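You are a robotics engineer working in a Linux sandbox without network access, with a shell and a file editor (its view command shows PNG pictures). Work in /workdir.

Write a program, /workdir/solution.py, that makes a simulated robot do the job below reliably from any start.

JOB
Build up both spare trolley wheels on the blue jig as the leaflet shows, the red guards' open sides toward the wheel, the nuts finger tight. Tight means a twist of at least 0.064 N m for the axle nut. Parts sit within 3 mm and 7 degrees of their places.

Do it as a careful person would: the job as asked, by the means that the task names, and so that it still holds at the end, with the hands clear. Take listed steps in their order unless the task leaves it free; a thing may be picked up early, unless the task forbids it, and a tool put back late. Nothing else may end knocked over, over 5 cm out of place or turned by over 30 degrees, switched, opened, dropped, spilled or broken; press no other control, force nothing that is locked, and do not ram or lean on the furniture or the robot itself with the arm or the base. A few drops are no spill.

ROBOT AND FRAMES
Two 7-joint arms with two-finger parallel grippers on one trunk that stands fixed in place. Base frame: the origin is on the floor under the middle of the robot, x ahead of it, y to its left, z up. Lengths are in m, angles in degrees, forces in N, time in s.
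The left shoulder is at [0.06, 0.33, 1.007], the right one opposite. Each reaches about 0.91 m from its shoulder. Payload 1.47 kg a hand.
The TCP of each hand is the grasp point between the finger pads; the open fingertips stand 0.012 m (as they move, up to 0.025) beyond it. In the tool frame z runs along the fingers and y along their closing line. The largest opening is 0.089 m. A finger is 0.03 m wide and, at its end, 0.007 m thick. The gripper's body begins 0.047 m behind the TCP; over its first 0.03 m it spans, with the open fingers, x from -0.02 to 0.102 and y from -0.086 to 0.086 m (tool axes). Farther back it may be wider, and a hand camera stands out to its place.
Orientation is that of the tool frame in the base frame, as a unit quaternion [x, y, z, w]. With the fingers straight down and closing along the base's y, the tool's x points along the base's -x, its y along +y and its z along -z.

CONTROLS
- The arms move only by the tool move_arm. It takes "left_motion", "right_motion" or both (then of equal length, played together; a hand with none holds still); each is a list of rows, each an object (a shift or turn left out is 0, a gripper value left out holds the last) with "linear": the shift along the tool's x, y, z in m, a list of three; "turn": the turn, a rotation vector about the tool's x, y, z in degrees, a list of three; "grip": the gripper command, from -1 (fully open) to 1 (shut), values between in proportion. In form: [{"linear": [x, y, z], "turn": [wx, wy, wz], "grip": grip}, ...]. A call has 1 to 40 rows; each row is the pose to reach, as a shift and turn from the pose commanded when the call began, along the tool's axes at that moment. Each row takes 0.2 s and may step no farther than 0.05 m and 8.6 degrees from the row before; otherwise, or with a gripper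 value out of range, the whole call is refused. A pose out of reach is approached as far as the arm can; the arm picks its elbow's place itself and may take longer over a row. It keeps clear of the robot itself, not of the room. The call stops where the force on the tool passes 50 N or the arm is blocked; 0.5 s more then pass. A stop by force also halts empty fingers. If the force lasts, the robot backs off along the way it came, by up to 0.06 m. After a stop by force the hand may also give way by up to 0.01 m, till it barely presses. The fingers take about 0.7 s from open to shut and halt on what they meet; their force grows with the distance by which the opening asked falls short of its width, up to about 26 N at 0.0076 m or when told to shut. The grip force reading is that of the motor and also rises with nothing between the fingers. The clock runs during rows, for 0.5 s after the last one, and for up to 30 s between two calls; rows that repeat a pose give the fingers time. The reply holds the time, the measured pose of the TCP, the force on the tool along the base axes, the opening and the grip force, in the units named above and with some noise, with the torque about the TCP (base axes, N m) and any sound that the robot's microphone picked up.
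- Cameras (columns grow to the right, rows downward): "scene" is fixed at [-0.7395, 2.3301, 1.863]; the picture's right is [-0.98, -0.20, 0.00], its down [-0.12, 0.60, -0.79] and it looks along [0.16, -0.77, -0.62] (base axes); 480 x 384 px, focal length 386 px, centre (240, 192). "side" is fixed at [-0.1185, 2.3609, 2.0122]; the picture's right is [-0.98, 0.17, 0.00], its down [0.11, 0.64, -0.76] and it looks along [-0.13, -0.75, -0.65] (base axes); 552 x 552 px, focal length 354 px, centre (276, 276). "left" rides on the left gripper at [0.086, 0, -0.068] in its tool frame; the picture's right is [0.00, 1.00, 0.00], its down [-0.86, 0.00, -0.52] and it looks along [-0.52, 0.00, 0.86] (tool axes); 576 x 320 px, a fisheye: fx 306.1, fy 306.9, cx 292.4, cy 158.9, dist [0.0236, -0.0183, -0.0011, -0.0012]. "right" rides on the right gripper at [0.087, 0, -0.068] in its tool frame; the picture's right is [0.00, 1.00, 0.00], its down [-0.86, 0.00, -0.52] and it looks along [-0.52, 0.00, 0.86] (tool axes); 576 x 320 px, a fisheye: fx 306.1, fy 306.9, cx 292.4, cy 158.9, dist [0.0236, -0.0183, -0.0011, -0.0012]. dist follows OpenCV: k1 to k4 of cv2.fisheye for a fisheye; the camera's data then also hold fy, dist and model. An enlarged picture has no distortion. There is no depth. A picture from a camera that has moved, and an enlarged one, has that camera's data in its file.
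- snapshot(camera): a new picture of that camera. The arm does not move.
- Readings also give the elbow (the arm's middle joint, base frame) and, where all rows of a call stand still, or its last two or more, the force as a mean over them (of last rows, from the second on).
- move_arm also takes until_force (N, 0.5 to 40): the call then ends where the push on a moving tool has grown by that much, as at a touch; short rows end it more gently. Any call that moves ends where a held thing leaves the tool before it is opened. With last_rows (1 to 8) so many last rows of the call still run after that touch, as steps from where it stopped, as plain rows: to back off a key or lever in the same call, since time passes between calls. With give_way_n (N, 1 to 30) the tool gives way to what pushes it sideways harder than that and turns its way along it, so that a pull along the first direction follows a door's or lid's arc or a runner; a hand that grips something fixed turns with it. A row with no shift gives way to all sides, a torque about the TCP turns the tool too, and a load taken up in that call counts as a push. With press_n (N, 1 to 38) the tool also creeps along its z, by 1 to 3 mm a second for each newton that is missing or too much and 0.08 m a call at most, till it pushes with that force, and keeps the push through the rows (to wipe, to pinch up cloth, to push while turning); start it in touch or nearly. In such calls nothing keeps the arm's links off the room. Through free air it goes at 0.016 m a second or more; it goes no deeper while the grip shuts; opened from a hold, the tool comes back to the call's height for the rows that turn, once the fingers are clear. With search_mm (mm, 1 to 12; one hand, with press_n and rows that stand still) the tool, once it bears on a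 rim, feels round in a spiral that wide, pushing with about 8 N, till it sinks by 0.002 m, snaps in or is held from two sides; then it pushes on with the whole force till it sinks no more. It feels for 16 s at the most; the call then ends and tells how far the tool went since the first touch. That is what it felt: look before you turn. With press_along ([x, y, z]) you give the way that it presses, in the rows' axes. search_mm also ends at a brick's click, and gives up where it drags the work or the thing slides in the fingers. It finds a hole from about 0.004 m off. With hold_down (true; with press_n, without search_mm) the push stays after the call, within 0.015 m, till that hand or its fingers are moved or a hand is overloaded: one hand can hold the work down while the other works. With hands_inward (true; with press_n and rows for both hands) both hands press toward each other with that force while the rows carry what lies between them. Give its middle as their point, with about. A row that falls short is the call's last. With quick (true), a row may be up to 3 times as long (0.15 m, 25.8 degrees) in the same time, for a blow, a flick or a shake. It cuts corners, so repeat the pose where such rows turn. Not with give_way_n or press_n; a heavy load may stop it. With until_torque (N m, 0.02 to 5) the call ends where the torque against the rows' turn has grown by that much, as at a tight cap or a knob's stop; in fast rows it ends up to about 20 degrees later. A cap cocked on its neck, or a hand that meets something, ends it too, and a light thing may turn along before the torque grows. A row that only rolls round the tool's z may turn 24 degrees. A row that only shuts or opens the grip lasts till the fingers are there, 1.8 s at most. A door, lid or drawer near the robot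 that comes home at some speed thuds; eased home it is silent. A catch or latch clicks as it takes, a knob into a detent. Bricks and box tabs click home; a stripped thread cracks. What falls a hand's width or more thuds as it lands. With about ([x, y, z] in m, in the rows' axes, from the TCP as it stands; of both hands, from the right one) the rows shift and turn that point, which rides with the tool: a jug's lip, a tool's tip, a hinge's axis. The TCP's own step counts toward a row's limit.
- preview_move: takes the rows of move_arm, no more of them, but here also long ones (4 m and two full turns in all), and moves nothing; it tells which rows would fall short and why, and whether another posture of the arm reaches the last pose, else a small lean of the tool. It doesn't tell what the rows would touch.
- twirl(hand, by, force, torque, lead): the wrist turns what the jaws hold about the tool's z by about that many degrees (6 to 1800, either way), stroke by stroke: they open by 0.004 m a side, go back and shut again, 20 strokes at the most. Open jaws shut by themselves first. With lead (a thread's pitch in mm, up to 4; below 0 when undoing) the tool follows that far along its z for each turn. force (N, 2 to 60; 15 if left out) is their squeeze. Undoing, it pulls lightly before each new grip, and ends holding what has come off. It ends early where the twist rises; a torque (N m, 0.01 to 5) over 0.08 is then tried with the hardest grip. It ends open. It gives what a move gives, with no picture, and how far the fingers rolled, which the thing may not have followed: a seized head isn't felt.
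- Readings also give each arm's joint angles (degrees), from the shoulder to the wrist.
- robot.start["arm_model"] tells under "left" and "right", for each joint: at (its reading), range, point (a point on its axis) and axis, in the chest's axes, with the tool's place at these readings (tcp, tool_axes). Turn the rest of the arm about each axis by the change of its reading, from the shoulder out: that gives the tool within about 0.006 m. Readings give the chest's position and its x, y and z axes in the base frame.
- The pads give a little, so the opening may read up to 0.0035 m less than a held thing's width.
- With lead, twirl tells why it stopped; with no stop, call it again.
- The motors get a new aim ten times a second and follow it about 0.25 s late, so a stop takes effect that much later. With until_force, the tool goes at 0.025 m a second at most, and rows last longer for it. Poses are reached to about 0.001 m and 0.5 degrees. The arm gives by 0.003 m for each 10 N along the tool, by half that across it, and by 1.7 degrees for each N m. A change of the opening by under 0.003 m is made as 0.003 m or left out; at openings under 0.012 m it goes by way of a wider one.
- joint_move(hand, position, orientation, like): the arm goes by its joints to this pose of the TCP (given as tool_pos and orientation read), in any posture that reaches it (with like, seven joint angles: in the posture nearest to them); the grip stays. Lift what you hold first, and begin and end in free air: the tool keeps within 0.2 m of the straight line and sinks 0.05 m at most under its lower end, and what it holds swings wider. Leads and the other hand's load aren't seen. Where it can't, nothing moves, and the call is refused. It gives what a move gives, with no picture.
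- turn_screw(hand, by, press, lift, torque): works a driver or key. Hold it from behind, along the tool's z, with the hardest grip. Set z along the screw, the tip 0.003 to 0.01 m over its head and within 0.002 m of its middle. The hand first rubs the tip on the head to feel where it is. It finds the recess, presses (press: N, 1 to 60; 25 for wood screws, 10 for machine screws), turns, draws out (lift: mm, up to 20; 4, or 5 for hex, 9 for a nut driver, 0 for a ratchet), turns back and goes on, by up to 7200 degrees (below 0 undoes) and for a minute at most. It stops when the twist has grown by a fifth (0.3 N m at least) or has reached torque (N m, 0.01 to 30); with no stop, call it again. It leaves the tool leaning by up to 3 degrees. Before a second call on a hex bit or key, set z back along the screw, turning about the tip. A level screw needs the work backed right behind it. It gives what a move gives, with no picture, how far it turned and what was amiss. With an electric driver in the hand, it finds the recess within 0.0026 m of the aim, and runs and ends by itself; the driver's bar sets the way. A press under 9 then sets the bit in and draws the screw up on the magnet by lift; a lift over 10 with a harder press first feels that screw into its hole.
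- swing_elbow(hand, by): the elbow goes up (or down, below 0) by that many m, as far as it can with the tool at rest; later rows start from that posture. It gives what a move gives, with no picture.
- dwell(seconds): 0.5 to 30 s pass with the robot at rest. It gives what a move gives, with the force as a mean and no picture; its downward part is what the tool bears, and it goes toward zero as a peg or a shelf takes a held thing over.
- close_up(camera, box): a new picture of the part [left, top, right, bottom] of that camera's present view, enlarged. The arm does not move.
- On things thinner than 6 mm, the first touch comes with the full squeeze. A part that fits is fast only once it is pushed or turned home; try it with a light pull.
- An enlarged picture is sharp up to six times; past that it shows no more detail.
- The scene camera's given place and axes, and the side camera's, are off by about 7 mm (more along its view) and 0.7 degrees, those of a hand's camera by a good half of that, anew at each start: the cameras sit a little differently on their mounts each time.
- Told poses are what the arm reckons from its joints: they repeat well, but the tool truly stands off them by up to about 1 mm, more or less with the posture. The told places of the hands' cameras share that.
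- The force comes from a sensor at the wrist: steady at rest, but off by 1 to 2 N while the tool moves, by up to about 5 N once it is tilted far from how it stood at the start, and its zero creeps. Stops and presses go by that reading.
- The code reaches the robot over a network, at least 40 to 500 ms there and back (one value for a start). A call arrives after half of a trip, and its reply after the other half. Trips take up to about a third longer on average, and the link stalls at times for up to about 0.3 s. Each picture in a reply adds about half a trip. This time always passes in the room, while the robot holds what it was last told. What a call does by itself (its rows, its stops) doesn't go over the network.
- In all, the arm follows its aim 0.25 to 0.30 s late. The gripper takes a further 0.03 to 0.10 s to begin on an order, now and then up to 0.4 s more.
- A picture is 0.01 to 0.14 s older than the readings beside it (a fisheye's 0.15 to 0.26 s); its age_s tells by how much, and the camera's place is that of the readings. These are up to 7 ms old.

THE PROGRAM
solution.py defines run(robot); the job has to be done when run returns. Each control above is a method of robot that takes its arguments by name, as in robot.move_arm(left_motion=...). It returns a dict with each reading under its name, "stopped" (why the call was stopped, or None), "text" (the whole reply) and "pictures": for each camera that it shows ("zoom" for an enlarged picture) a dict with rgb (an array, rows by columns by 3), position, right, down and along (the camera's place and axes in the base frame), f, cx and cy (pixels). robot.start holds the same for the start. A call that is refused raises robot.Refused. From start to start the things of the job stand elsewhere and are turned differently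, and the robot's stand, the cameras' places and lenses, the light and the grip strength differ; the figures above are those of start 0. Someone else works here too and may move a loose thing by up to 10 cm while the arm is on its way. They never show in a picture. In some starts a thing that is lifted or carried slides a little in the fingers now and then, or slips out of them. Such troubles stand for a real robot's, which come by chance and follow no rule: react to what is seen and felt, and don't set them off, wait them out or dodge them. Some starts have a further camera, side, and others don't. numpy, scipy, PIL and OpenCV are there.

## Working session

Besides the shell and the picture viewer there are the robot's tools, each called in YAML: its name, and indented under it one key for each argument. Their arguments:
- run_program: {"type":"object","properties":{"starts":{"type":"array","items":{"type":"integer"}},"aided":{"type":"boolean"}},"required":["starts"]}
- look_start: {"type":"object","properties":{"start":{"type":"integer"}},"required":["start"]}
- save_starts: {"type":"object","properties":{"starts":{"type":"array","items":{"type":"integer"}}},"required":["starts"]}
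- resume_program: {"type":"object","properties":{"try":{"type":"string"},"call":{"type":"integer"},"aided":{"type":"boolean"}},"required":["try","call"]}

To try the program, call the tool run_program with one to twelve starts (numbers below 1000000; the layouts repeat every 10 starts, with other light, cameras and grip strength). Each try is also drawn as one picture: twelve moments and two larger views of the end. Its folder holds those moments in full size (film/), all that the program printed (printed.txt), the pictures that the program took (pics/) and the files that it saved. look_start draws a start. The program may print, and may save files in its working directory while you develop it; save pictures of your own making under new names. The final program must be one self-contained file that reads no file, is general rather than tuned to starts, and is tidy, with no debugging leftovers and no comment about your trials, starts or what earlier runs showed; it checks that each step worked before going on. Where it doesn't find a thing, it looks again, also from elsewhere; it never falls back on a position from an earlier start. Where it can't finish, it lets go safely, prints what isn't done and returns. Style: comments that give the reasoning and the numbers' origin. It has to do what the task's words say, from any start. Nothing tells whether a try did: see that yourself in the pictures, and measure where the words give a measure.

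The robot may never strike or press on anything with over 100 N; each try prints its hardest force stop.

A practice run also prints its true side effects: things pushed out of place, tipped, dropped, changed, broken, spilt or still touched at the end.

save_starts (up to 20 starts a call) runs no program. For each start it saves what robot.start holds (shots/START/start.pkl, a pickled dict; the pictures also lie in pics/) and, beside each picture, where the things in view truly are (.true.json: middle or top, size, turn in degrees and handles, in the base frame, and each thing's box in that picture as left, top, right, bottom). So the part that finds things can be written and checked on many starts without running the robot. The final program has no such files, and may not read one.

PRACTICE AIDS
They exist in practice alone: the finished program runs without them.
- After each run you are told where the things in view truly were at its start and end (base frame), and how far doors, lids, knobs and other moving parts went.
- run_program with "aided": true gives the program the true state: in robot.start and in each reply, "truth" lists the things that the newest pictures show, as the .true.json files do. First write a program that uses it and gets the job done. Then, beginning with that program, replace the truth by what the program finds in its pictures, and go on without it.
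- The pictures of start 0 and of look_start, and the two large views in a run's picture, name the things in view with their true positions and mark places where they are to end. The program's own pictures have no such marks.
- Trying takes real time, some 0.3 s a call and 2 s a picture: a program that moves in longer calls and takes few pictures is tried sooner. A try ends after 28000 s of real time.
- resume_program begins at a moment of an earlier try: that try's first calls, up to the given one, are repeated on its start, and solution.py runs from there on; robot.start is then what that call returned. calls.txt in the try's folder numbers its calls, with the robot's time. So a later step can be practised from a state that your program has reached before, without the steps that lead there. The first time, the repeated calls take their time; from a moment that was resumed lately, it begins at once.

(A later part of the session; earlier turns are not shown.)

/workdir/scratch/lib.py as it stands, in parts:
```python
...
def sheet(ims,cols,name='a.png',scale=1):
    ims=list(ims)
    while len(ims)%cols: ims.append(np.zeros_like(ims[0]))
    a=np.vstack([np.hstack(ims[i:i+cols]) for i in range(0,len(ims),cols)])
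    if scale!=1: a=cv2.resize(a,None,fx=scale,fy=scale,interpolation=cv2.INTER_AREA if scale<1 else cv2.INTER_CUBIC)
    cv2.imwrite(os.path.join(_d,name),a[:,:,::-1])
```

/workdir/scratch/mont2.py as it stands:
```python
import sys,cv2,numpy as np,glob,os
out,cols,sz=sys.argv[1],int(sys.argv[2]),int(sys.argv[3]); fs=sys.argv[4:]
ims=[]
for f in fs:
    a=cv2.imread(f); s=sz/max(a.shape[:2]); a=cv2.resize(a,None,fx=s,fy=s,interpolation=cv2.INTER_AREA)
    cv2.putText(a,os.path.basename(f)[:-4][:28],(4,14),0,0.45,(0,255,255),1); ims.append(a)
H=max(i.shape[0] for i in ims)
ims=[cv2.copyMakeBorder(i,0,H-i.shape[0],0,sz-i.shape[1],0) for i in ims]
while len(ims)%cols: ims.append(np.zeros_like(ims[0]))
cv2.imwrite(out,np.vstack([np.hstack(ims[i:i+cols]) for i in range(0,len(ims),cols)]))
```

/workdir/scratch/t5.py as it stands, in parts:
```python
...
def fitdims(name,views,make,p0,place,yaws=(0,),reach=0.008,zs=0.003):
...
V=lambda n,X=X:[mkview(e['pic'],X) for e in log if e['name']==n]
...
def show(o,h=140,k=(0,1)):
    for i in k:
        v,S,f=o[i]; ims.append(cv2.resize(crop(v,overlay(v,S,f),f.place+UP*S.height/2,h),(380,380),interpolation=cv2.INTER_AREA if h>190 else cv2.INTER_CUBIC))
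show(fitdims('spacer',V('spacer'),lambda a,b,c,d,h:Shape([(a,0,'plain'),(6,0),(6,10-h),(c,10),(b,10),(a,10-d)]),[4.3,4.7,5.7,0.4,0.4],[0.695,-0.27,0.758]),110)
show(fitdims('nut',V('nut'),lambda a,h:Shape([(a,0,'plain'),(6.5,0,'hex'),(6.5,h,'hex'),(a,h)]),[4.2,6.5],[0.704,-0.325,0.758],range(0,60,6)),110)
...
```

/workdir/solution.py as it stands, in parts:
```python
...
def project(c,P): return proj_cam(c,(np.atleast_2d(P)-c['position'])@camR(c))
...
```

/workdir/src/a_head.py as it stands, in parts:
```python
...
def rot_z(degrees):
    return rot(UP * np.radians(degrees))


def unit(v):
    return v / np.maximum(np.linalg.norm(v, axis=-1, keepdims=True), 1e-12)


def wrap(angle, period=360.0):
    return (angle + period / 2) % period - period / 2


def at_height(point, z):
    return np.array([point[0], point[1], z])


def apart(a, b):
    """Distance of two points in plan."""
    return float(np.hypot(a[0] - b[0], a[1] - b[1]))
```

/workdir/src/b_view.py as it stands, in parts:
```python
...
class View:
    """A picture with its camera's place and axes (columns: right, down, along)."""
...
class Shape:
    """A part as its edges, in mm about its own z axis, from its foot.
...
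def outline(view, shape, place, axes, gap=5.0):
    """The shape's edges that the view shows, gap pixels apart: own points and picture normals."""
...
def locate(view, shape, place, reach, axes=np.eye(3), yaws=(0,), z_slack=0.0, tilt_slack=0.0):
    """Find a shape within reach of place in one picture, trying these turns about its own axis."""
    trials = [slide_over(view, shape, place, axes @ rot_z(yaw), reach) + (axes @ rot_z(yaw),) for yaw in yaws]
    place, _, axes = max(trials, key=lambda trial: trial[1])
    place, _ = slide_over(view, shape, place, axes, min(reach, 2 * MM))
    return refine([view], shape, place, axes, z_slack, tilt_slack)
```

View /workdir/scratch/a.png

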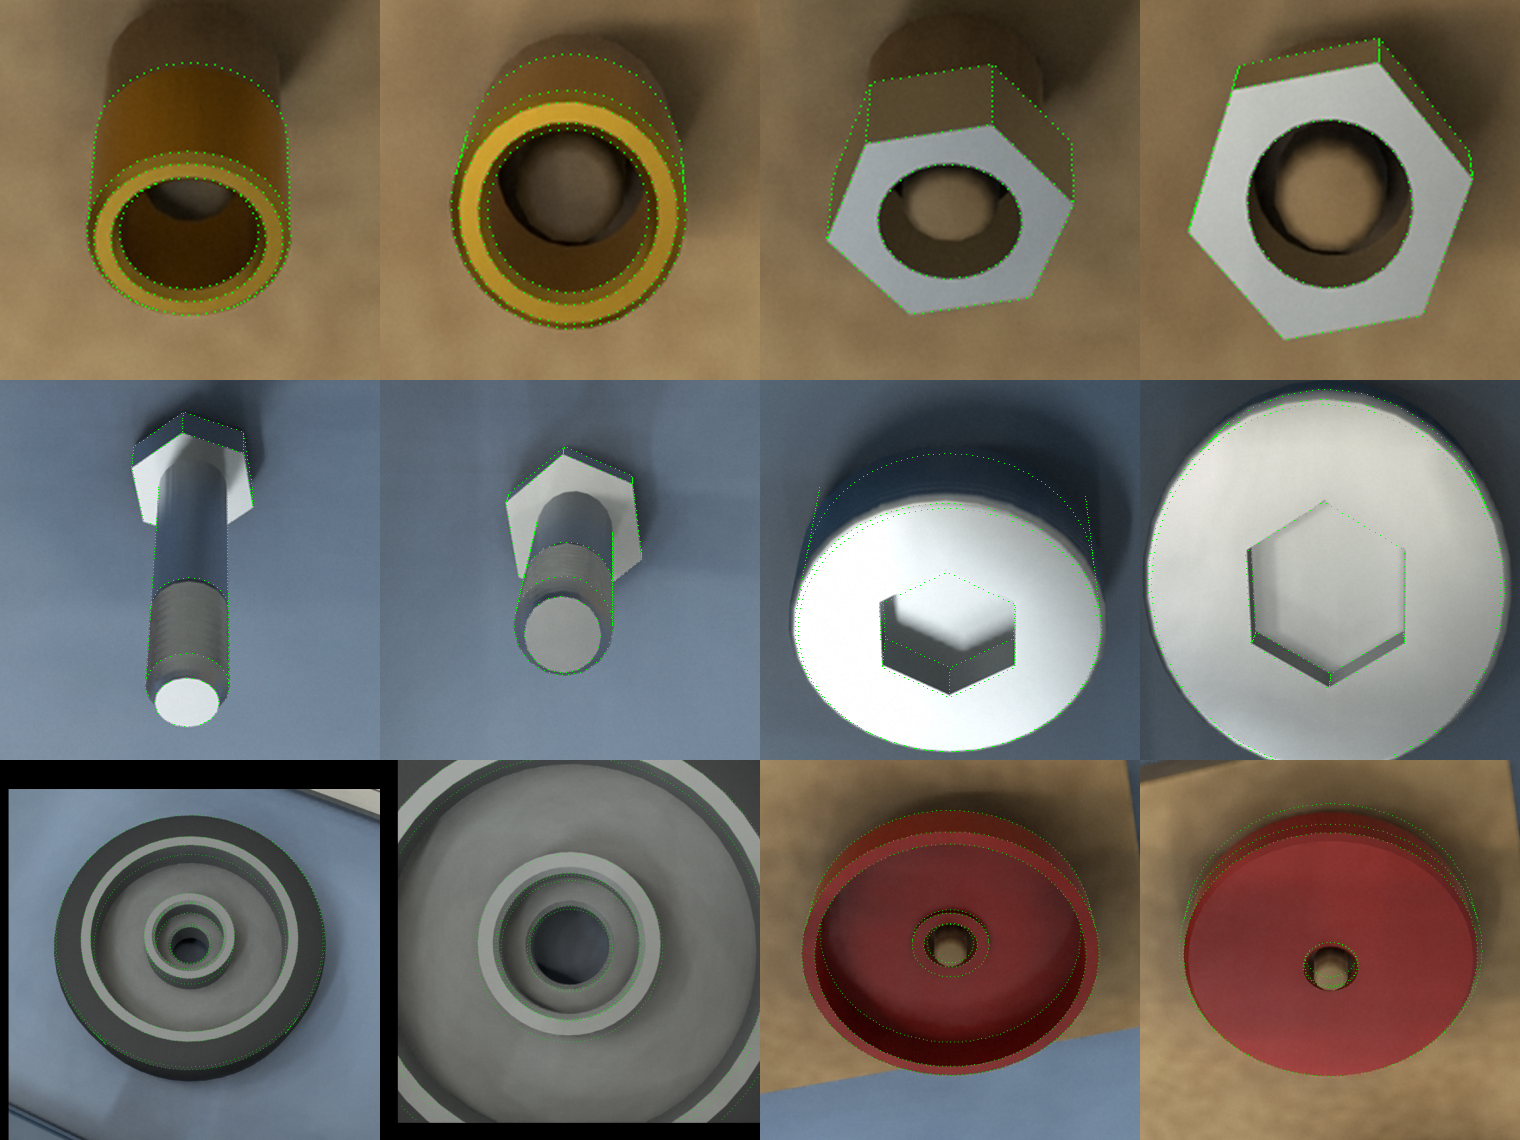

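```bash
cd /workdir/scratch; python3 - <<'E'
s=open('t5.py').read()
s=s[:s.index("show(fitdims('spacer'")]
s+='''
XL=np.zeros(6); XL[2]=-0.0025
fitdims('spacer',V('spacer'),lambda a,b,c,d,h,R,H:Shape([(a,10-H,'plain'),(R,10-H),(R,10-h),(c,10),(b,10),(a,10-d)]),[4.2,4.7,5.7,0.5,0.5,6.15,10],[0.695,-0.27,0.7582],zs=0)
fitdims('bolt',V('bolt'),lambda af,hh,r,ht,L,c,rt:Shape([(0,0),(af,0,'hex'),(af,hh,'hex'),(0,hh)],[(0,hh),(r,hh,'plain'),(r,ht),(r,L-c),(rt,L),(0,L)]),[6.5,5,4,28,42.3,1.5,3],[0.605,-0.129,0.7402],range(0,60,6),zs=0)
for z in (-0.002,-0.001,0,0.001):
  o=fitdims('socket%g'%z,V('socket'),lambda a,d,R,c,hb:Shape([(0,0),(R,0,'plain'),(R,hb,'plain'),(R,24-c),(R-c,24),(a,24,'hex'),(a,24-d,'hex'),(0,24-d)]),[6.8,5,15,0.6,14],[0.685,-0.10,0.74+z],[30],zs=0)
show(o,190,(0,2))
show(fitdims('wheel',V('wheel'),lambda rb,cb,rp,cp,rh,d,ri,ro,ct,h2:Shape([(rb,7,'plain'),(rb,0,'plain'),(45,0,'plain'),(45,24-h2),(45-ct,24,'plain'),(ro,24),(ri,24),(ri,24-d),(rh,24-d),(rh,24),(rp+cp,24),(rp,24-cp),(rp,17),(rb+cb,17),(rb,17-cb)]),[6.5,0.8,11.3,1,15,9,33,36,3,3],[0.81,0.03,0.7402],zs=0),288,(1,2))
show(fitdims('gup',V('guardup',XL),lambda a,c,rb,hb,hf,ri,cc,R:Shape([(a,0,'plain'),(R-cc,0,'plain'),(R,cc),(R,9),(ri,9),(ri,hf),(rb,hf),(rb,hb),(a+c,hb),(a,hb-c)]),[4.3,0.5,7,3,2,23.7,1,26],[0.615,0.172,0.758],reach=0.012,zs=0.001),220,(0,1))
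show(fitdims('gdown',V('guarddown',XL),lambda a,c,cc,ch:Shape([(a,6),(26,6,'plain'),(26,0),(26,9-ch),(26-cc,9),(a+c,9),(a,9-c)]),[4.3,0.5,1,1],[0.699,0.192,0.752],reach=0.012,zs=0.001),220,(0,1))
sheet(ims,4)
'''
open('t6.py','w').write(s)
E
python3 t6.py
```

```text
spacer [4.22 4.68 5.68 0.66 0.54 6.17 9.77]
    [ 694.14 -270.11  758.2 ] -0.0 0.88
    [ 693.93 -270.3   758.2 ] 0.0 0.86
    [ 693.94 -270.27  758.2 ] 0.0 0.9
bolt [ 6.56  4.77  3.97 27.81 42.07  2.37  3.01]
    [ 604.68 -128.77  740.2 ] 38.5 0.87
    [ 604.66 -128.54  740.2 ] 38.4 0.84
    [ 604.88 -128.76  740.2 ] 38.7 0.86
socket-0.002 [ 6.83  4.5  15.07  0.53 14.  ]
    [684.12 -99.85 738.  ] 30.4 0.24
    [ 685.19 -100.09  738.  ] 29.8 0.25
    [684.43 -99.78 738.  ] 29.9 0.23
socket-0.001 [ 6.79  4.88 15.39  0.5  14.  ]
    [683.02 -99.92 739.  ] 29.9 0.32
    [ 684.23 -100.02  739.  ] 30.0 0.45
    [ 684.5  -100.04  739.  ] 30.1 0.26
socket0 [ 6.72  5.13 15.39  0.5  14.  ]
    [683.89 -99.88 740.  ] 30.3 0.38
    [684.29 -99.97 740.  ] 30.6 0.49
    [ 684.77 -100.6   740.  ] 30.1 0.3
socket0.001 [ 6.64  4.49 15.22 -0.01 14.  ]
    [685.07 -99.87 741.  ] 30.7 0.63
    [ 684.59 -100.01  741.  ] 30.7 0.75
    [ 684.78 -100.8   741.  ] 29.6 0.66
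wheel [ 6.53  0.82 11.19  0.91 14.49  0.18 31.85 34.94  3.    4.59]
    [810.04  30.31 740.2 ] 0.0 0.9
    [810.04  30.33 740.2 ] 0.0 0.74
    [810.05  30.14 740.2 ] 0.0 0.73
gup [ 4.22  0.59  6.98  3.01  1.96 23.74  0.96 25.99]
    [616.45 172.21 757.09] 0.0 0.83
    [616.78 172.38 757.44] 0.0 0.9
    [615.21 169.91 756.94] 0.0 0.78
gdown [4.23 0.59 1.   1.07]
    [700.3  191.97 750.8 ] 0.0 0.74
    [700.29 192.02 751.46] 0.0 0.94
    [699.11 189.77 751.31] 0.0 0.81
```

View /workdir/scratch/a.png

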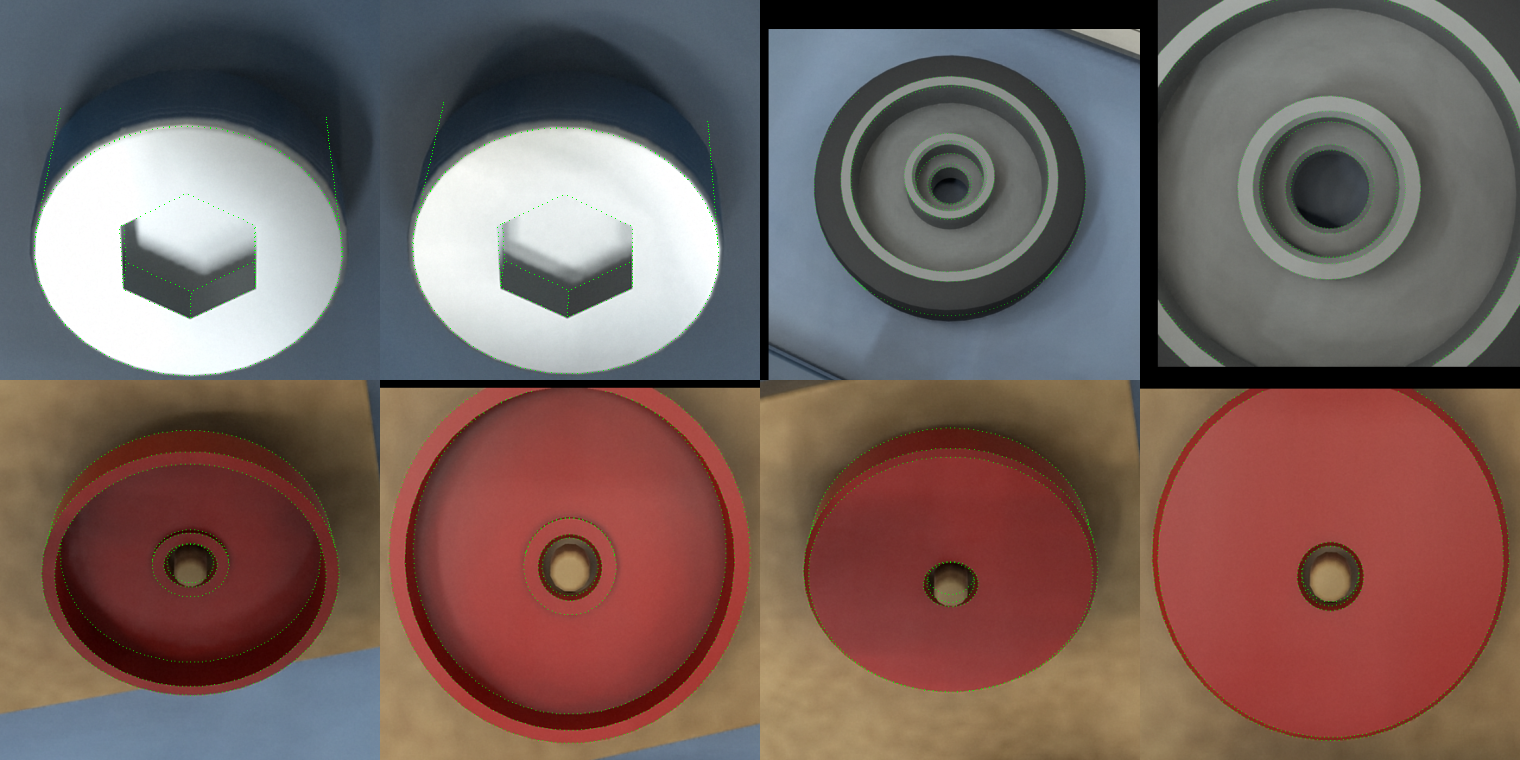

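```bash
cd /workdir
cat > src/c_shapes.py <<'E'

# ---------------------------------------------------------------- the parts
# Sizes in mm, measured in enlarged pictures from several sides (M8 bolt, 608 bearing).

def turned_over(body, height):
    return [(c[0], height - c[1]) + tuple(c[2:]) for c in reversed(body)]


_GUARD = [(4.2, 0.6), (4.8, 0), (25, 0), (26, 1), (26, 9), (23.75, 9), (23.75, 2), (7, 2), (7, 3), (4.8, 3),
          (4.2, 2.4)]
_WHEEL_TOP = [(45, 19.5), (42, 24, "plain"), (35, 24), (32, 24), (32, 15), (14.5, 15), (14.5, 24), (12.15, 24),
              (11.2, 23), (11.2, 17), (7.3, 17), (6.5, 16.2)]
_TIP = [(4, 39.9), (3, 42.2), (0, 42.2)]

BOLT = Shape([(0, 0), (6.5, 0, "hex"), (6.5, 4.9, "hex"), (0, 4.9)], [(0, 4.9), (4, 4.9, "plain"), (4, 28)] + _TIP)
BOLT_END = Shape([(0, 35.5), (4, 35.5, "plain")] + _TIP)
GUARD_UP = Shape(_GUARD)
GUARD_DOWN = Shape(turned_over(_GUARD, 9))
BEARING = Shape([(4.2, 0, "plain"), (11, 0, "plain"), (11, 6.5), (10.5, 7), (9.9, 7), (9.4, 6.5), (6.2, 6.5),
                 (5.7, 7), (4.7, 7), (4.2, 6.5)])
SPACER = Shape([(4.2, 0, "plain"), (6.2, 0.3), (6.2, 9.5), (5.7, 10), (4.7, 10), (4.2, 9.4)])
NUT = Shape([(4.25, 0, "plain"), (6.5, 0, "hex"), (6.5, 6.4, "hex"), (4.25, 6.4)])
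WHEEL = Shape([(6.5, 0, "plain"), (42, 0, "plain"), (45, 4.5)] + _WHEEL_TOP)
SOCKET = Shape([(0, 0), (15.5, 0, "plain"), (15.5, 9.5, "plain"), (15.1, 10), (6.72, 10, "hex"), (6.72, 5, "plain"),
                (0, 5)])

E
cat > src/d_arm.py <<'E'

# ---------------------------------------------------------------- the arms

class Trouble(Exception):
    """A step did not go as planned."""


def hand_axes(heading, lean):
    """Fingers down, their tips leaning by lean toward heading; the camera is on that side.

    So the wrist is in the middle of its range, and a leaning hand has its camera on top."""
    return rot_z(heading) @ rot([0, -np.radians(lean), 0]) @ np.diag([1.0, -1.0, -1.0])


def finger_length(opening):
    """How far the fingertips stand beyond the TCP: they swing on 55 mm links (fitted to touches)."""
    return np.sqrt(0.055 ** 2 - (opening / 2 - 0.009) ** 2) - 0.0298


def grip_for(opening):
    return float(np.clip(1 - (opening + 0.0008) / 0.045, -1, 1))


class Arm:
    """One arm with its camera.  It keeps track of the commanded pose, which rows start from."""

    def __init__(self, robot, side):
        self.robot, self.side, self.reply = robot, side, robot.start
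        model = robot.start["arm_model"][side]
        self.shoulder = np.array(robot.start["chest position"]) + model["point"][0]
        self.lens = robot.start["pictures"][side]
        place, axes = self.told_camera(self.lens)
        self.mount = self.axes.T @ (place - self.place), self.axes.T @ axes
        self.mount_error = np.zeros(6)  # shift and turn of the true camera, in the told one's axes
        self.restart_aim()

    def read(self, name):
        return np.array(self.reply[f"{self.side}_{name}"])

    @property
    def place(self):
        return self.read("tool_pos")

    @property
    def axes(self):
        return Rotation.from_quat(self.read("orientation")).as_matrix()

    @property
    def opening(self):
        return float(self.read("opening"))

    def heading_to(self, point):
        return float(np.degrees(np.arctan2(point[1] - self.shoulder[1], point[0] - self.shoulder[0])))

    def spare_reach(self, place, axes):
        """How far the elbow is from straight.  By arm_model, upper arm and forearm span 0.649 m and the
        wrist's middle is 0.247 m behind the TCP and 0.076 m off the tool's axis."""
        v = place - 0.247 * axes[:, 2] - self.shoulder
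        along = v @ axes[:, 2]
        return 0.649 - np.hypot(along, np.sqrt(v @ v - along ** 2) - 0.076)

    # -- moving

    def restart_aim(self):
        self.aim, self.aim_axes, self.aim_count = self.place, self.axes, 1

    def take(self, reply):
        self.reply = reply
        self.restart_aim()
        return reply

    def play(self, poses, grip=None, **options):
        """Run through poses, a row each; the reason if it was stopped."""
        for first in range(0, len(poses), 40):
            part = poses[first:first + 40]
            rows = [{"linear": (self.aim_axes.T @ (place - self.aim)).tolist(),
                     "turn": Rotation.from_matrix(self.aim_axes.T @ axes).as_rotvec(degrees=True).tolist(),
                     **({} if grip is None else {"grip": grip})} for place, axes in part]
            self.reply = self.robot.move_arm(**{self.side + "_motion": rows}, **options)
            self.aim, self.aim_axes = part[-1]
            if self.reply["stopped"] or "press_n" in options or np.linalg.norm(self.place - self.aim) > 3 * MM:
                self.restart_aim()
                if self.reply["stopped"]:
                    return self.reply["stopped"]
            else:
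                # Each pose is reached with a chance error of some 0.3 mm: average these out of the aim.
                self.aim_count = min(self.aim_count + 1, 6)
                self.aim = self.aim + (self.place - self.aim) / self.aim_count
                turn = Rotation.from_matrix(self.axes @ self.aim_axes.T).as_rotvec()
                self.aim_axes = rot(turn / self.aim_count) @ self.aim_axes
        return None

    def go(self, *targets, step=0.035, rest=2, **options):
        """Straight lines through targets (place, axes); rest rows let the arm and its camera settle."""
        poses, (place, axes) = [], (self.aim, self.aim_axes)
        for goal, goal_axes in targets:
            turn = Rotation.from_matrix(goal_axes @ axes.T).as_rotvec()
            count = int(max(np.linalg.norm(goal - place) / step, np.degrees(np.linalg.norm(turn)) / 8)) + 1
            poses += [(place + (goal - place) * k / count, rot(turn * k / count) @ axes) for k in range(1, count + 1)]
            place, axes = goal, goal_axes
        return self.play(poses + poses[-1:] * rest, **options)

    def rise(self, by, **options):
        return self.go((self.aim + UP * by, self.aim_axes), **options)

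    def set_fingers(self, opening):
        self.play([(self.aim, self.aim_axes)] * 2, grip=grip_for(opening))

    # -- looking

    @staticmethod
    def told_camera(picture):
        u, _, v = np.linalg.svd(np.array([picture["right"], picture["down"], picture["along"]], float).T)
        return np.array(picture["position"], float), u @ v

    def finger_boxes(self):
        """The fingers as boxes, with 1 mm to spare: 7 mm thick at the end, 12 mm from 20 mm behind it."""
        boxes, tip = [], finger_length(self.opening)
        for sign, (back, thick) in itertools.product((-1, 1), ((0.0, 0.007), (0.02, 0.012))):
            middle = [0, sign * (self.opening + thick + MM) / 2, tip - back - 0.04]
            boxes.append((self.place + self.axes @ middle, self.axes, np.array([0.016, thick / 2 + MM, 0.041])))
        return boxes

    def view_of(self, picture, told=None, blind=None):
        place, axes = told or self.told_camera(picture)
        return View(picture, place + axes @ self.mount_error[:3], axes @ rot(self.mount_error[3:]),
                    self.finger_boxes() if blind is None else blind)

    def wide_view(self):
        return self.view_of(self.robot.snapshot(camera=self.side)["pictures"][self.side])

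    def close_picture(self, point, radius):
        """An enlarged picture of what lies within radius of point; 96 px is the sixfold one."""
        view = self.view_of(self.lens, (self.place + self.axes @ self.mount[0], self.axes @ self.mount[1]))
        size = np.array(view.rgb.shape[1::-1])
        half = int(np.clip(radius / np.linalg.norm(point - view.place) * view.focal[0], 48, size.min() / 2))
        u, v = np.clip(view.project(point), half, size - half).astype(int).tolist()
        return self.robot.close_up(camera=self.side, box=[u - half, v - half, u + half, v + half])["pictures"]["zoom"]

    def close_view(self, point, radius):
        return self.view_of(self.close_picture(point, radius))

    def calibrate(self, shape, foot):
        """Find how the camera really sits by looking at one standing part from several sides."""
        heading, top = self.heading_to(foot), foot + UP * shape.height
        sights = []
        for turn, back, aside, above in ((0, 25, 0, 50), (0, 65, 0, 55), (0, 30, 35, 50), (0, 30, -35, 50),
                                         (65, 0, 0, 50), (130, 0, 0, 50), (-65, 0, 0, 50), (-130, 0, 0, 50)):
            axes = hand_axes(heading + turn, 0)
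            goal = top - axes @ np.array([back, aside, above]) * MM
            self.go((goal, hand_axes(heading + max(-10, min(10, turn)), 0)), (goal, axes)) if turn == -65 else self.go((goal, axes))
            picture = self.close_picture(top, shape.radius + (0.008 if sights else 0.014))
            view = self.view_of(picture)
            foot = top - UP * shape.height
            fit = max((locate(view, shape, foot + UP * dz, 0.006 if len(sights) > 4 else 0.015, z_slack=0.003)
                       for dz in (np.arange(-10, 11, 2.5) * MM if not sights else [0])), key=lambda f: f.support)
            print('calib',turn,(fit.place*1000).round(2),round(fit.support,2))
            if fit.support > 0.4:
                sights.append((*self.told_camera(picture), view.axes.T @ (fit.place + UP * shape.height - view.place)))

                def misses(x):
                    gaps = [(c + a @ (x[:3] + rot(x[3:6]) @ q) - x[6:], a @ unit(q)) for c, a, q in sights]
                    return np.concatenate([(g - 0.6 * ray * (ray @ g)) / 0.00015 for g, ray in gaps])

                solved = least_squares(lambda x: np.r_[misses(x), x[:3] / 0.004, x[3:6] / 0.007, (x[8] - top[2]) / 0.0003],
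                                       np.r_[self.mount_error, top], x_scale=MM)
                self.mount_error, top = solved.x[:6], solved.x[6:]
        print('mount',(self.mount_error[:3]*1000).round(2),np.degrees(self.mount_error[3:]).round(3),top,(misses(solved.x)*0.15).round(2))
        self.go((self.aim, hand_axes(heading, 0)))
        return top - UP * shape.height

E
cat > scratch/dev.py <<'E'

# ======== development hooks
import pickle as _pk
np.set_printoptions(suppress=True,linewidth=200)
_n=[0]
def dbg(view,items,name,P=None):
    im=view.rgb.copy()
    for (shape,f),col in zip(items,[(0,255,0),(255,0,255),(0,255,255),(255,255,0)]*5):
        p,n=outline(view,shape,f.place,f.axes,6)
        for u,w in np.rint(view.project(p@f.axes.T+f.place)).astype(int): im[w:w+2,u:u+2]=col
        print('   fit',name,(f.place*1000).round(2),'yaw %.1f tilt %.1f sup %.2f'%(f.yaw,f.tilt,f.support))
    _n[0]+=1; cv2.imwrite('d%03d_%s.jpg'%(_n[0],name),im[:,:,::-1])
class _Spy:
    def __init__(s,r): s._r=r; s.start=r.start; s.Refused=r.Refused; s.n=0
    def __getattr__(s,k):
        def call(**kw):
            r=getattr(s._r,k)(**kw); s.n+=1
            if 't' in r:
                h=kw.get('hand') or ('left' if 'left_motion' in kw else 'right')
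                opt={a:b for a,b in kw.items() if not a.endswith('_motion') and a not in('hand','position','orientation','like')}
                extra=[l for l in r['text'].split('\n') if not l.startswith(('t:','left_','right_','chest','right joints','left joints'))]
                print('#%d t%.0f %s %s %s'%(s.n,r['t'],k,h,opt or ''),r[h+'_tool_pos'],'F',r[h+'_force'],'op',r[h+'_opening'],'g',r[h+'_grasp_force'],' '.join(extra)[:400])
            return r
        return call
_run=run
def run(robot):
    _run(_Spy(robot))
E
cat > build.sh <<'E'
#!/bin/bash
cd /workdir
if [ "$1" = dev ]; then cat src/*.py scratch/dev.py > solution.py
elif [ -n "$1" ]; then cat src/[a-d]*.py $1 scratch/dev.py > solution.py
else cat src/*.py > solution.py; fi
python3 -m py_compile solution.py
E
chmod +x build.sh
cat > scratch/x1.py <<'E'
def truth(robot,name): return [np.array(t['centre']) for t in robot.start['truth'] if t['name']==name]
def home(a):
    p=np.array([0.5,0.28 if a.side=='left' else -0.3,0.95]); ax=hand_axes(0,0)
    a.take(a.robot.joint_move(hand=a.side,position=p.tolist(),orientation=Rotation.from_matrix(ax).as_quat().tolist(),like=[10,15,0,95,0,80,10]))
def run(robot):
    L,R=Arm(robot,'left'),Arm(robot,'right')
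    home(L); home(R)
    b=min(truth(robot,'ball bearing'),key=lambda p:apart(p,R.shoulder))
    R.go((at_height(b,0.86),hand_axes(R.heading_to(b),0)))
    foot=R.calibrate(BEARING,at_height(b,0.758))
    R.set_fingers(0.012)
    ax=R.aim_axes
    R.go((foot+UP*(0.007+0.025+0.004),ax)); R.go((foot+UP*(0.007+0.025-0.004),ax),step=0.0007,until_force=2.5,rest=0)
    print('touch top',R.place[2]-finger_length(R.opening))
    R.rise(0.08)
    errs=[]
    for k in range(12):
        g=np.array([0.62,-0.2,0.84])+np.random.uniform(-1,1,3)*[0.03,0.03,0.01]; ax=hand_axes(10,0)
        R.go((g,ax)); e1=R.place-g; R.go((g-UP*0.008,ax),step=0.001,until_force=5,rest=0); print('err',(e1*1000).round(1),((R.place-g+UP*0.008)*1000).round(1))
    g=min(truth(robot,'thread guard'),key=lambda p:p[0])
    L.go((at_height(g,0.86),hand_axes(L.heading_to(g),0)))
    foot=L.calibrate(GUARD_UP,at_height(g,0.758))
    L.set_fingers(0.044); ax=L.aim_axes
    L.go((foot+UP*(0.009+0.0235+0.004),ax)); L.go((foot+UP*(0.009+0.0235-0.004),ax),step=0.0007,until_force=2.5,rest=0)
    print('touch top',L.place[2]-finger_length(L.opening))
    L.rise(0.1); home(L)
    print(repr(L.mount_error),repr(R.mount_error))
E
./build.sh scratch/x1.py
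```

```text
(no output)
```

run_program:
  starts: [0]
  aided: true

```text
start 0: the program ran to its end; ended at 125 s after 71 calls; force stops 0; side effects: none; picture: runs/006_start0/film.png
truly, at the start (base frame, m): axle bolt middle [0.605, -0.129, 0.761], turned -22.0 degrees; thread guard middle [0.595, 0.256, 0.762], turned 13.0 degrees; thread guard middle [0.679, 0.276, 0.756], turned 13.0 degrees; ball bearing middle [0.628, -0.225, 0.761], turned 10.0 degrees; ball bearing middle [0.637, -0.28, 0.761], turned 10.0 degrees; brass spacer middle [0.685, -0.215, 0.763], turned 10.0 degrees; spare wheel middle [0.81, 0.03, 0.752], turned -119.0 degrees; axle bolt middle [0.562, -0.358, 0.761], turned -72.0 degrees; thread guard middle [0.615, 0.172, 0.762], turned 13.0 degrees; thread guard middle [0.699, 0.192, 0.756], turned 13.0 degrees; ball bearing middle [0.647, -0.335, 0.761], turned 10.0 degrees; ball bearing middle [0.657, -0.39, 0.761], turned 10.0 degrees; brass spacer middle [0.695, -0.27, 0.763], turned 10.0 degrees; spare wheel middle [0.904, 0.173, 0.752], turned -93.0 degrees; axle nut middle [0.704, -0.325, 0.761], turned 10.0 degrees; axle nut middle [0.714, -0.38, 0.761], turned 10.0 degrees
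truly, at the end (base frame, m): axle bolt middle [0.605, -0.129, 0.761], turned -22.0 degrees; thread guard middle [0.595, 0.256, 0.762], turned 13.0 degrees; thread guard middle [0.679, 0.276, 0.756], turned 13.0 degrees; ball bearing middle [0.628, -0.225, 0.761], turned 10.0 degrees; ball bearing middle [0.637, -0.28, 0.761], turned 10.0 degrees; brass spacer middle [0.685, -0.215, 0.763], turned 10.0 degrees; spare wheel middle [0.81, 0.03, 0.752], turned -119.0 degrees; axle bolt middle [0.562, -0.358, 0.761], turned -72.0 degrees; thread guard middle [0.615, 0.172, 0.762], turned 13.0 degrees; thread guard middle [0.699, 0.192, 0.756], turned 13.0 degrees; ball bearing middle [0.647, -0.335, 0.761], turned 10.0 degrees; ball bearing middle [0.657, -0.39, 0.761], turned 10.0 degrees; brass spacer middle [0.695, -0.27, 0.763], turned 10.0 degrees; spare wheel middle [0.904, 0.173, 0.752], turned -93.0 degrees; axle nut middle [0.704, -0.325, 0.761], turned 10.0 degrees; axle nut middle [0.714, -0.38, 0.761], turned 10.0 degrees
5} [0.635, -0.2295, 0.829] F [0.1, -0.1, 0.0] op 0.0128 g 0.1 
err [-0.1 -0.4 -0. ] [-0.1 -0.2  0.4]
#47 t86 move_arm right  [0.5982, -0.2171, 0.8322] F [0.2, 0.0, 0.1] op 0.0128 g 0.0 
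#48 t88 move_arm right {'until_force': 5} [0.5985, -0.2168, 0.8244] F [0.0, -0.4, -0.3] op 0.0128 g 0.1 
err [-0.1 -0.  -0.1] [0.2 0.3 0.1]
#49 t90 move_arm left  [0.5956, 0.2559, 0.8598] F [0.1, 0.2, 0.1] op 0.0887 g 0.1 
#50 t91 move_arm left  [0.5703, 0.2593, 0.817] F [-0.1, -0.2, 0.0] op 0.0887 g 0.1 
calib 0 [595.5  256.11 754.94] 0.83
#52 t93 move_arm left  [0.5309, 0.2654, 0.822] F [-0.2, 0.0, 0.2] op 0.0887 g 0.0 
calib 0 [595.59 255.76 758.06] 0.91
#54 t95 move_arm left  [0.5703, 0.2949, 0.8167] F [0.1, -0.3, -0.1] op 0.0887 g 0.1 
calib 0 [595.71 255.54 758.02] 0.84
#56 t97 move_arm left  [0.5607, 0.2252, 0.817] F [0.2, -0.1, 0.1] op 0.0887 g 0.0 
calib 0 [595.56 255.96 757.91] 0.85
#58 t100 move_arm left  [0.5958, 0.256, 0.8166] F [0.0, -0.1, 0.2] op 0.0887 g 0.1 
calib 65 [595.1  256.5  757.92] 0.85
#60 t103 move_arm left  [0.5952, 0.2561, 0.8173] F [0.1, 0.0, -0.1] op 0.0887 g 0.0 
calib 130 [594.34 256.08 757.65] 0.82
#62 t109 move_arm left  [0.5944, 0.2556, 0.8165] F [0.1, -0.1, -0.1] op 0.0887 g 0.1 
calib -65 [594.34 255.83 757.91] 0.79
#64 t112 move_arm left  [0.5942, 0.2557, 0.8167] F [-0.1, 0.3, 0.1] op 0.0887 g 0.1 
calib -130 [594.61 255.76 758.01] 0.79
mount [ 0.25  2.32 -1.84] [-0.026  0.013 -0.077] [0.59450671 0.25579617 0.76689412] [-0.07  0.18 -0.05  0.05 -0.12 -0.03  0.02 -0.07  0.01  0.06  0.17 -0.01  0.08 -0.2   0.06 -0.12  0.05 -0.16 -0.13  0.   -0.01  0.08 -0.02  0.06]
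#66 t117 move_arm left  [0.5944, 0.2556, 0.8169] F [-0.1, 0.0, 0.0] op 0.0887 g 0.1 
#67 t119 move_arm left  [0.5944, 0.2556, 0.8168] F [-0.2, 0.1, 0.0] op 0.0445 g 0.2 
#68 t120 move_arm left  [0.5947, 0.2557, 0.7941] F [0.0, 0.2, 0.4] op 0.0445 g 0.1 
#69 t122 move_arm left {'until_force': 2.5} [0.5949, 0.2558, 0.7907] F [-0.3, 0.0, 0.8] op 0.0445 g 0.0 stopped in row 9 (left hand): the force on the tool changed by as much as was asked; the commanded pose now lies on the row's line, as far along as the tool got
touch top 0.767119877295008
#70 t124 move_arm left  [0.5947, 0.2553, 0.8907] F [0.0, 0.0, -0.2] op 0.0445 g 0.2 
#71 t125 joint_move left  [0.4999, 0.2802, 0.9495] F [0.2, 0.1, 0.1] op 0.0445 g 0.0 
array([ 0.00024528,  0.00232099, -0.00184163, -0.00045078,  0.00023262, -0.00134131]) array([ 0.00325798, -0.00214033, -0.00124244, -0.00010237,  0.00080128,  0.00006009])
```

```bash
cd /workdir; grep -v '^#' runs/006_start0/printed.txt | head -24 | cut -c1-260
```

```text
calib 0 [ 624.21 -222.54  757.79] 0.67
calib 0 [ 623.83 -222.25  758.43] 0.78
calib 0 [ 623.39 -221.8   758.49] 0.66
calib 0 [ 623.63 -221.81  758.3 ] 0.68
calib 65 [ 623.25 -226.77  758.22] 0.6
calib 130 [ 626.95 -225.31  758.35] 0.59
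calib -65 [ 627.12 -225.07  758.06] 0.76
calib -130 [ 627.07 -225.13  758.12] 0.66
mount [ 3.26 -2.14 -1.24] [-0.006  0.046  0.003] [ 0.62713482 -0.22506252  0.76500668] [ 0.17 -0.32 -0.15 -0.27 -0.03  0.1  -0.02  0.24  0.08  0.06  0.1  -0.01  0.1   0.17 -0.06 -0.02 -0.1   0.15 -0.01  0.02  0.02 -0.03 -0.02  0.04]
touch top 0.765061488917154
err [-0.6  0.4 -0.5] [-0.3  0.3  0.3]
err [-0.4 -0.3 -0.3] [-0.1 -0.2 -0.2]
err [ 0.4 -0.   0.3] [-0.3  0.1  0.6]
err [-0.3  0.   0.1] [-0.4  0.1 -0.3]
err [-0.3 -0.8  0.2] [-0.1 -0.4 -0.1]
err [ 0.4 -0.5  0.4] [-0.1 -0.4 -0.3]
err [ 0.4 -0.1 -0.6] [ 0.5 -0.   0.2]
err [-0.2  0.5 -0.1] [-0.1  0.6 -0.4]
err [ 0.  -0.1  0.3] [ 0.  -0.2 -0.1]
err [ 0.4  0.  -0. ] [-0.   0.1  0.6]
err [-0.1 -0.4 -0. ] [-0.1 -0.2  0.4]
err [-0.1 -0.  -0.1] [0.2 0.3 0.1]
calib 0 [595.5  256.11 754.94] 0.83
calib 0 [595.59 255.76 758.06] 0.91
```

```bash
cd /workdir; cat > scratch/xcommon.py <<'E'
def truth(robot,name): return [np.array(t['centre']) for t in robot.start['truth'] if t['name']==name]
def home(a):
    p=np.array([0.5,0.28 if a.side=='left' else -0.3,0.95]); ax=hand_axes(0,0)
    a.take(a.robot.joint_move(hand=a.side,position=p.tolist(),orientation=Rotation.from_matrix(ax).as_quat().tolist(),like=[10,15,0,95,0,80,10]))
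def arms(robot):
    L,R=Arm(robot,'left'),Arm(robot,'right')
    L.mount_error=np.array([ 0.00024528,  0.00232099, -0.00184163, -0.00045078,  0.00023262, -0.00134131])
    R.mount_error=np.array([ 0.00325798, -0.00214033, -0.00124244, -0.00010237,  0.00080128,  0.00006009])
    return L,R
def anchor(lean,width):
    return np.array([min(0,-0.012+0.002/max(np.sin(np.radians(lean)),1e-3)),0,finger_length(width)])
def travel(a,p,ax,z=0.85):
    a.go((at_height(a.aim,max(z,a.aim[2])),a.aim_axes),(at_height(p,max(z,p[2])),ax),(p,ax))
def look(a,shape,foot,name,reach=0.006,zs=0.0007,ts=0,axes=np.eye(3),yaws=None,view=None):
    v=view or a.close_view(foot+UP*shape.height/2,max(shape.radius,shape.height/2)+reach+0.002)
    f=locate(v,shape,foot,reach,axes,yaws=yaws or (range(0,60,6) if shape.six_sided else (0,)),z_slack=zs,tilt_slack=ts)
    dbg(v,[(shape,f)],name); return f
def pick(a,shape,foot,width,cover,heading,lean,name,clear=0.012):
    ax=hand_axes(heading,lean); A=anchor(lean,width)
    tcp=lambda foot:foot+UP*(shape.height-cover)-ax@A
    a.go((at_height(a.aim,max(0.85,a.aim[2])),a.aim_axes),(at_height(tcp(foot),0.85),ax),(tcp(foot)+UP*(cover+0.012),ax),grip=grip_for(width+clear))
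    f=look(a,shape,foot,name)
    a.go((tcp(f.place)+UP*(cover+0.004),ax),rest=0)
    a.go((tcp(f.place),ax),step=0.004,until_force=6,rest=0)
    a.play([(a.aim,a.aim_axes)]*3,grip=1)
    rel=a.axes.T@(f.place-a.place),a.axes.T@f.axes
    a.rise(0.015,step=0.008)
    return rel
def inhand(a,shape,rel,name,ts=3):
    p,ax=a.place+a.axes@rel[0],a.axes@rel[1]
    f=look(a,shape,p,name,0.004,0.001,ts,ax,(0,))
    new=a.axes.T@(f.place-a.place),a.axes.T@f.axes
    print('   in hand',(rel[0]*1000).round(2),(new[0]*1000).round(2),Rotation.from_matrix(new[1]@rel[1].T).as_rotvec(degrees=True).round(1))
    return new
E
cat scratch/xcommon.py > scratch/x2.py; cat >> scratch/x2.py <<'E'
def run(robot):
    L,R=arms(robot); home(L); home(R)
    for lean in (0,25,45):
        R.set_fingers(0.029); ax=hand_axes(10,lean); c=np.array([0.54,-0.2,0.74])-ax@np.array([-0.015,0,finger_length(0.029)])
        travel(R,c+UP*0.004,ax); R.go((c-UP*0.005,ax),step=0.0007,until_force=2.5,rest=0); print('corner',lean,(R.place-c)*1000)
    socks=[np.array([0.685,0.030,0.7547]),np.array([0.685,-0.10,0.7547])]
    for b,s,lean in zip(sorted(truth(robot,'axle bolt'),key=lambda p:p[1]),socks,(4,0)):
        rel=pick(R,BOLT,at_height(b,0.74),0.008,0.018,R.heading_to(b),lean,'bolt')
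        # turn so that the flats face y
        yaw=Fit(0,R.axes@rel[1],0).yaw; h=R.heading_to(b)
        want=R.heading_to(s); h2=want+wrap(h+30-yaw-want,60)
        ax=hand_axes(h2,lean)
        tcp=lambda foot:foot-ax@rel[0]
        top=s+UP*0.010
        travel(R,tcp(top+UP*0.015-rot_z(h2)@[0.03,0,0]),ax)
        sf=look(R,SOCKET,s,'socket',zs=0.001,yaws=(27,30,33))
        rel=inhand(R,BOLT,rel,'held')
        fix=wrap(sf.yaw-Fit(0,ax@rel[1],0).yaw,60); ax=rot_z(fix)@ax; print('fix',fix)
        top=sf.place+UP*0.010
        R.go((tcp(top+UP*0.004),ax))
        print('off',(R.place+R.axes@rel[0]-top)*1000)
        R.go((tcp(top-UP*0.009),ax),step=0.0008,until_force=3,rest=0)
        print('off',(R.place+R.axes@rel[0]-top)*1000)
        if (R.place+R.axes@rel[0]-top)[2]>-0.002:
            R.play([(R.aim,R.aim_axes)]*2,press_n=8,search_mm=2)
            print('off',(R.place+R.axes@rel[0]-top)*1000)
        foot=R.place+R.axes@rel[0]
        R.set_fingers(0.02); R.rise(0.028)
        R.go((R.aim-rot_z(h2)@[0.03,0,0],ax))
        v=R.close_view(foot+UP*0.02,0.03)
        look(R,BOLT_END,foot,'end',zs=0.001,view=v); look(R,SOCKET,sf.place,'sock',zs=0.001,view=v,yaws=(30,))
    R.rise(0.02)
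E
./build.sh scratch/x2.py
```

```text
(no output)
```

run_program:
  starts: [0]
  aided: true

```text
start 0: the program ran to its end; ended at 71 s after 42 calls; force stops 0; side effects: none; picture: runs/007_start0/film.png
truly, at the start (base frame, m): axle bolt middle [0.605, -0.129, 0.761], turned -22.0 degrees; thread guard middle [0.595, 0.256, 0.762], turned 13.0 degrees; thread guard middle [0.679, 0.276, 0.756], turned 13.0 degrees; ball bearing middle [0.628, -0.225, 0.761], turned 10.0 degrees; ball bearing middle [0.637, -0.28, 0.761], turned 10.0 degrees; brass spacer middle [0.685, -0.215, 0.763], turned 10.0 degrees; spare wheel middle [0.81, 0.03, 0.752], turned -119.0 degrees; axle bolt middle [0.562, -0.358, 0.761], turned -72.0 degrees; thread guard middle [0.615, 0.172, 0.762], turned 13.0 degrees; thread guard middle [0.699, 0.192, 0.756], turned 13.0 degrees; ball bearing middle [0.647, -0.335, 0.761], turned 10.0 degrees; ball bearing middle [0.657, -0.39, 0.761], turned 10.0 degrees; brass spacer middle [0.695, -0.27, 0.763], turned 10.0 degrees; spare wheel middle [0.904, 0.173, 0.752], turned -93.0 degrees; axle nut middle [0.704, -0.325, 0.761], turned 10.0 degrees; axle nut middle [0.714, -0.38, 0.761], turned 10.0 degrees
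truly, at the end (base frame, m): axle bolt middle [0.685, -0.1, 0.781], turned -30.0 degrees; thread guard middle [0.595, 0.256, 0.762], turned 13.0 degrees; thread guard middle [0.679, 0.276, 0.756], turned 13.0 degrees; ball bearing middle [0.628, -0.225, 0.761], turned 10.0 degrees; ball bearing middle [0.637, -0.28, 0.761], turned 10.0 degrees; brass spacer middle [0.685, -0.215, 0.763], turned 10.0 degrees; spare wheel middle [0.81, 0.03, 0.752], turned -119.0 degrees; axle bolt middle [0.685, 0.03, 0.781], turned -30.0 degrees; thread guard middle [0.615, 0.172, 0.762], turned 13.0 degrees; thread guard middle [0.699, 0.192, 0.756], turned 13.0 degrees; ball bearing middle [0.647, -0.335, 0.761], turned 10.0 degrees; ball bearing middle [0.657, -0.39, 0.761], turned 10.0 degrees; brass spacer middle [0.695, -0.27, 0.763], turned 10.0 degrees; spare wheel middle [0.904, 0.173, 0.752], turned -93.0 degrees; axle nut middle [0.704, -0.325, 0.761], turned 10.0 degrees; axle nut middle [0.714, -0.38, 0.761], turned 10.0 degrees
.028, 0.8165] F [0.1, 0.0, -0.6] op 0.0076 g 25.8 
off [-0.01193119 -0.2827692   3.85597063]
#22 t46 move_arm right {'until_force': 3} [0.6833, 0.0281, 0.8075] F [0.0, 0.0, 0.6] op 0.0076 g 25.8 stopped in row 16 (right hand): the force on the tool changed by as much as was asked; the commanded pose now lies on the row's line, as far along as the tool got
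off [-0.11193119 -0.1827692  -5.14402937]
#23 t48 move_arm right  [0.6833, 0.0281, 0.8075] F [0.0, -0.1, 0.2] op 0.0209 g 0.0 
#24 t49 move_arm right  [0.6831, 0.028, 0.8351] F [0.5, 0.1, -0.1] op 0.0209 g 0.1 
#25 t50 move_arm right  [0.6598, 0.0095, 0.8356] F [0.8, 0.1, 0.0] op 0.0209 g 0.0 
   fit end [684.87  29.83 759.7 ] yaw -0.0 tilt 0.0 sup 0.66
   fit sock [685.48  30.85 756.7 ] yaw 34.3 tilt 0.0 sup 0.54
#27 t53 move_arm right  [0.604, -0.1292, 0.8194] F [0.3, 0.2, -0.1] op 0.0209 g 0.1 
   fit bolt [ 604.93 -128.93  740.09] yaw 38.6 tilt 0.0 sup 0.83
#29 t54 move_arm right  [0.6053, -0.1287, 0.8122] F [0.5, -0.3, 0.0] op 0.0209 g 0.0 
#30 t56 move_arm right {'until_force': 6} [0.6048, -0.1289, 0.789] F [0.5, 0.0, 0.1] op 0.0209 g 0.0 
#31 t57 move_arm right  [0.6047, -0.1289, 0.789] F [0.3, -0.1, 0.2] op 0.0076 g 25.6 
#32 t58 move_arm right  [0.605, -0.1287, 0.8043] F [0.3, -0.3, -0.5] op 0.0076 g 25.5 
#33 t60 move_arm right  [0.6554, -0.1059, 0.8284] F [0.5, -0.3, -0.5] op 0.0076 g 26.1 
   fit socket [685.54 -99.62 755.37] yaw 29.4 tilt 0.0 sup 0.64
   fit held [ 655.53 -105.83  779.45] yaw 29.7 tilt 0.2 sup 0.81
   in hand [ 0.3   0.13 48.9 ] [ 0.43 -0.01 48.95] [-0.1  0.1  0. ]
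fix -0.4217288935723076
#36 t62 move_arm right  [0.6847, -0.0996, 0.8185] F [0.5, -0.1, 0.0] op 0.0076 g 25.8 
off [-0.51912511  0.10603233  4.17393375]
#37 t65 move_arm right {'until_force': 3} [0.6847, -0.0996, 0.8119] F [0.0, -0.4, 0.0] op 0.0076 g 26.0 stopped in row 12 (right hand): the force on the tool changed by as much as was asked; the commanded pose now lies on the row's line, as far along as the tool got
off [-0.61661481  0.09662629 -2.42663376]
#38 t66 move_arm right  [0.6852, -0.0997, 0.8123] F [0.4, -0.2, 0.2] op 0.0209 g 0.1 
#39 t68 move_arm right  [0.6851, -0.0998, 0.84] F [0.4, 0.1, -0.2] op 0.0209 g 0.1 
#40 t69 move_arm right  [0.6551, -0.1054, 0.8403] F [0.3, 0.0, 0.0] op 0.0209 g 0.1 
   fit end [ 684.94 -100.01  760.45] yaw 0.0 tilt 0.0 sup 0.65
   fit sock [685.67 -99.85 756.78] yaw 30.3 tilt 0.0 sup 0.66
#42 t70 move_arm right  [0.6556, -0.1056, 0.8604] F [0.5, -0.1, 0.0] op 0.0209 g 0.0
```

```bash
cd /workdir/runs/007_start0; grep -v '^#' printed.txt | head -12 | cut -c1-200; python3 ../../scratch/mont2.py ../../scratch/a.png 4 384 d00[1-5]* d00[789]*
```

```text
corner 0 [-1.2721163  -0.00472267 -0.12430904]
corner 25 [ 0.38535708  0.26843712 -0.0283693 ]
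corner 45 [-0.38906607 -0.28141589 -0.03074966]
   fit bolt [ 562.03 -357.93  740.14] yaw 47.8 tilt 0.0 sup 0.80
   fit socket [684.66  29.73 754.53] yaw 30.2 tilt 0.0 sup 0.60
   fit held [661.61  11.77 780.3 ] yaw 89.3 tilt 0.4 sup 0.80
   in hand [-1.76  0.04 48.46] [-1.59 -0.34 48.12] [0.1 0.  0.5]
fix 0.9826370917488063
off [-0.01193119 -0.2827692   3.85597063]
off [-0.11193119 -0.1827692  -5.14402937]
   fit end [684.87  29.83 759.7 ] yaw -0.0 tilt 0.0 sup 0.66
   fit sock [685.48  30.85 756.7 ] yaw 34.3 tilt 0.0 sup 0.54
```

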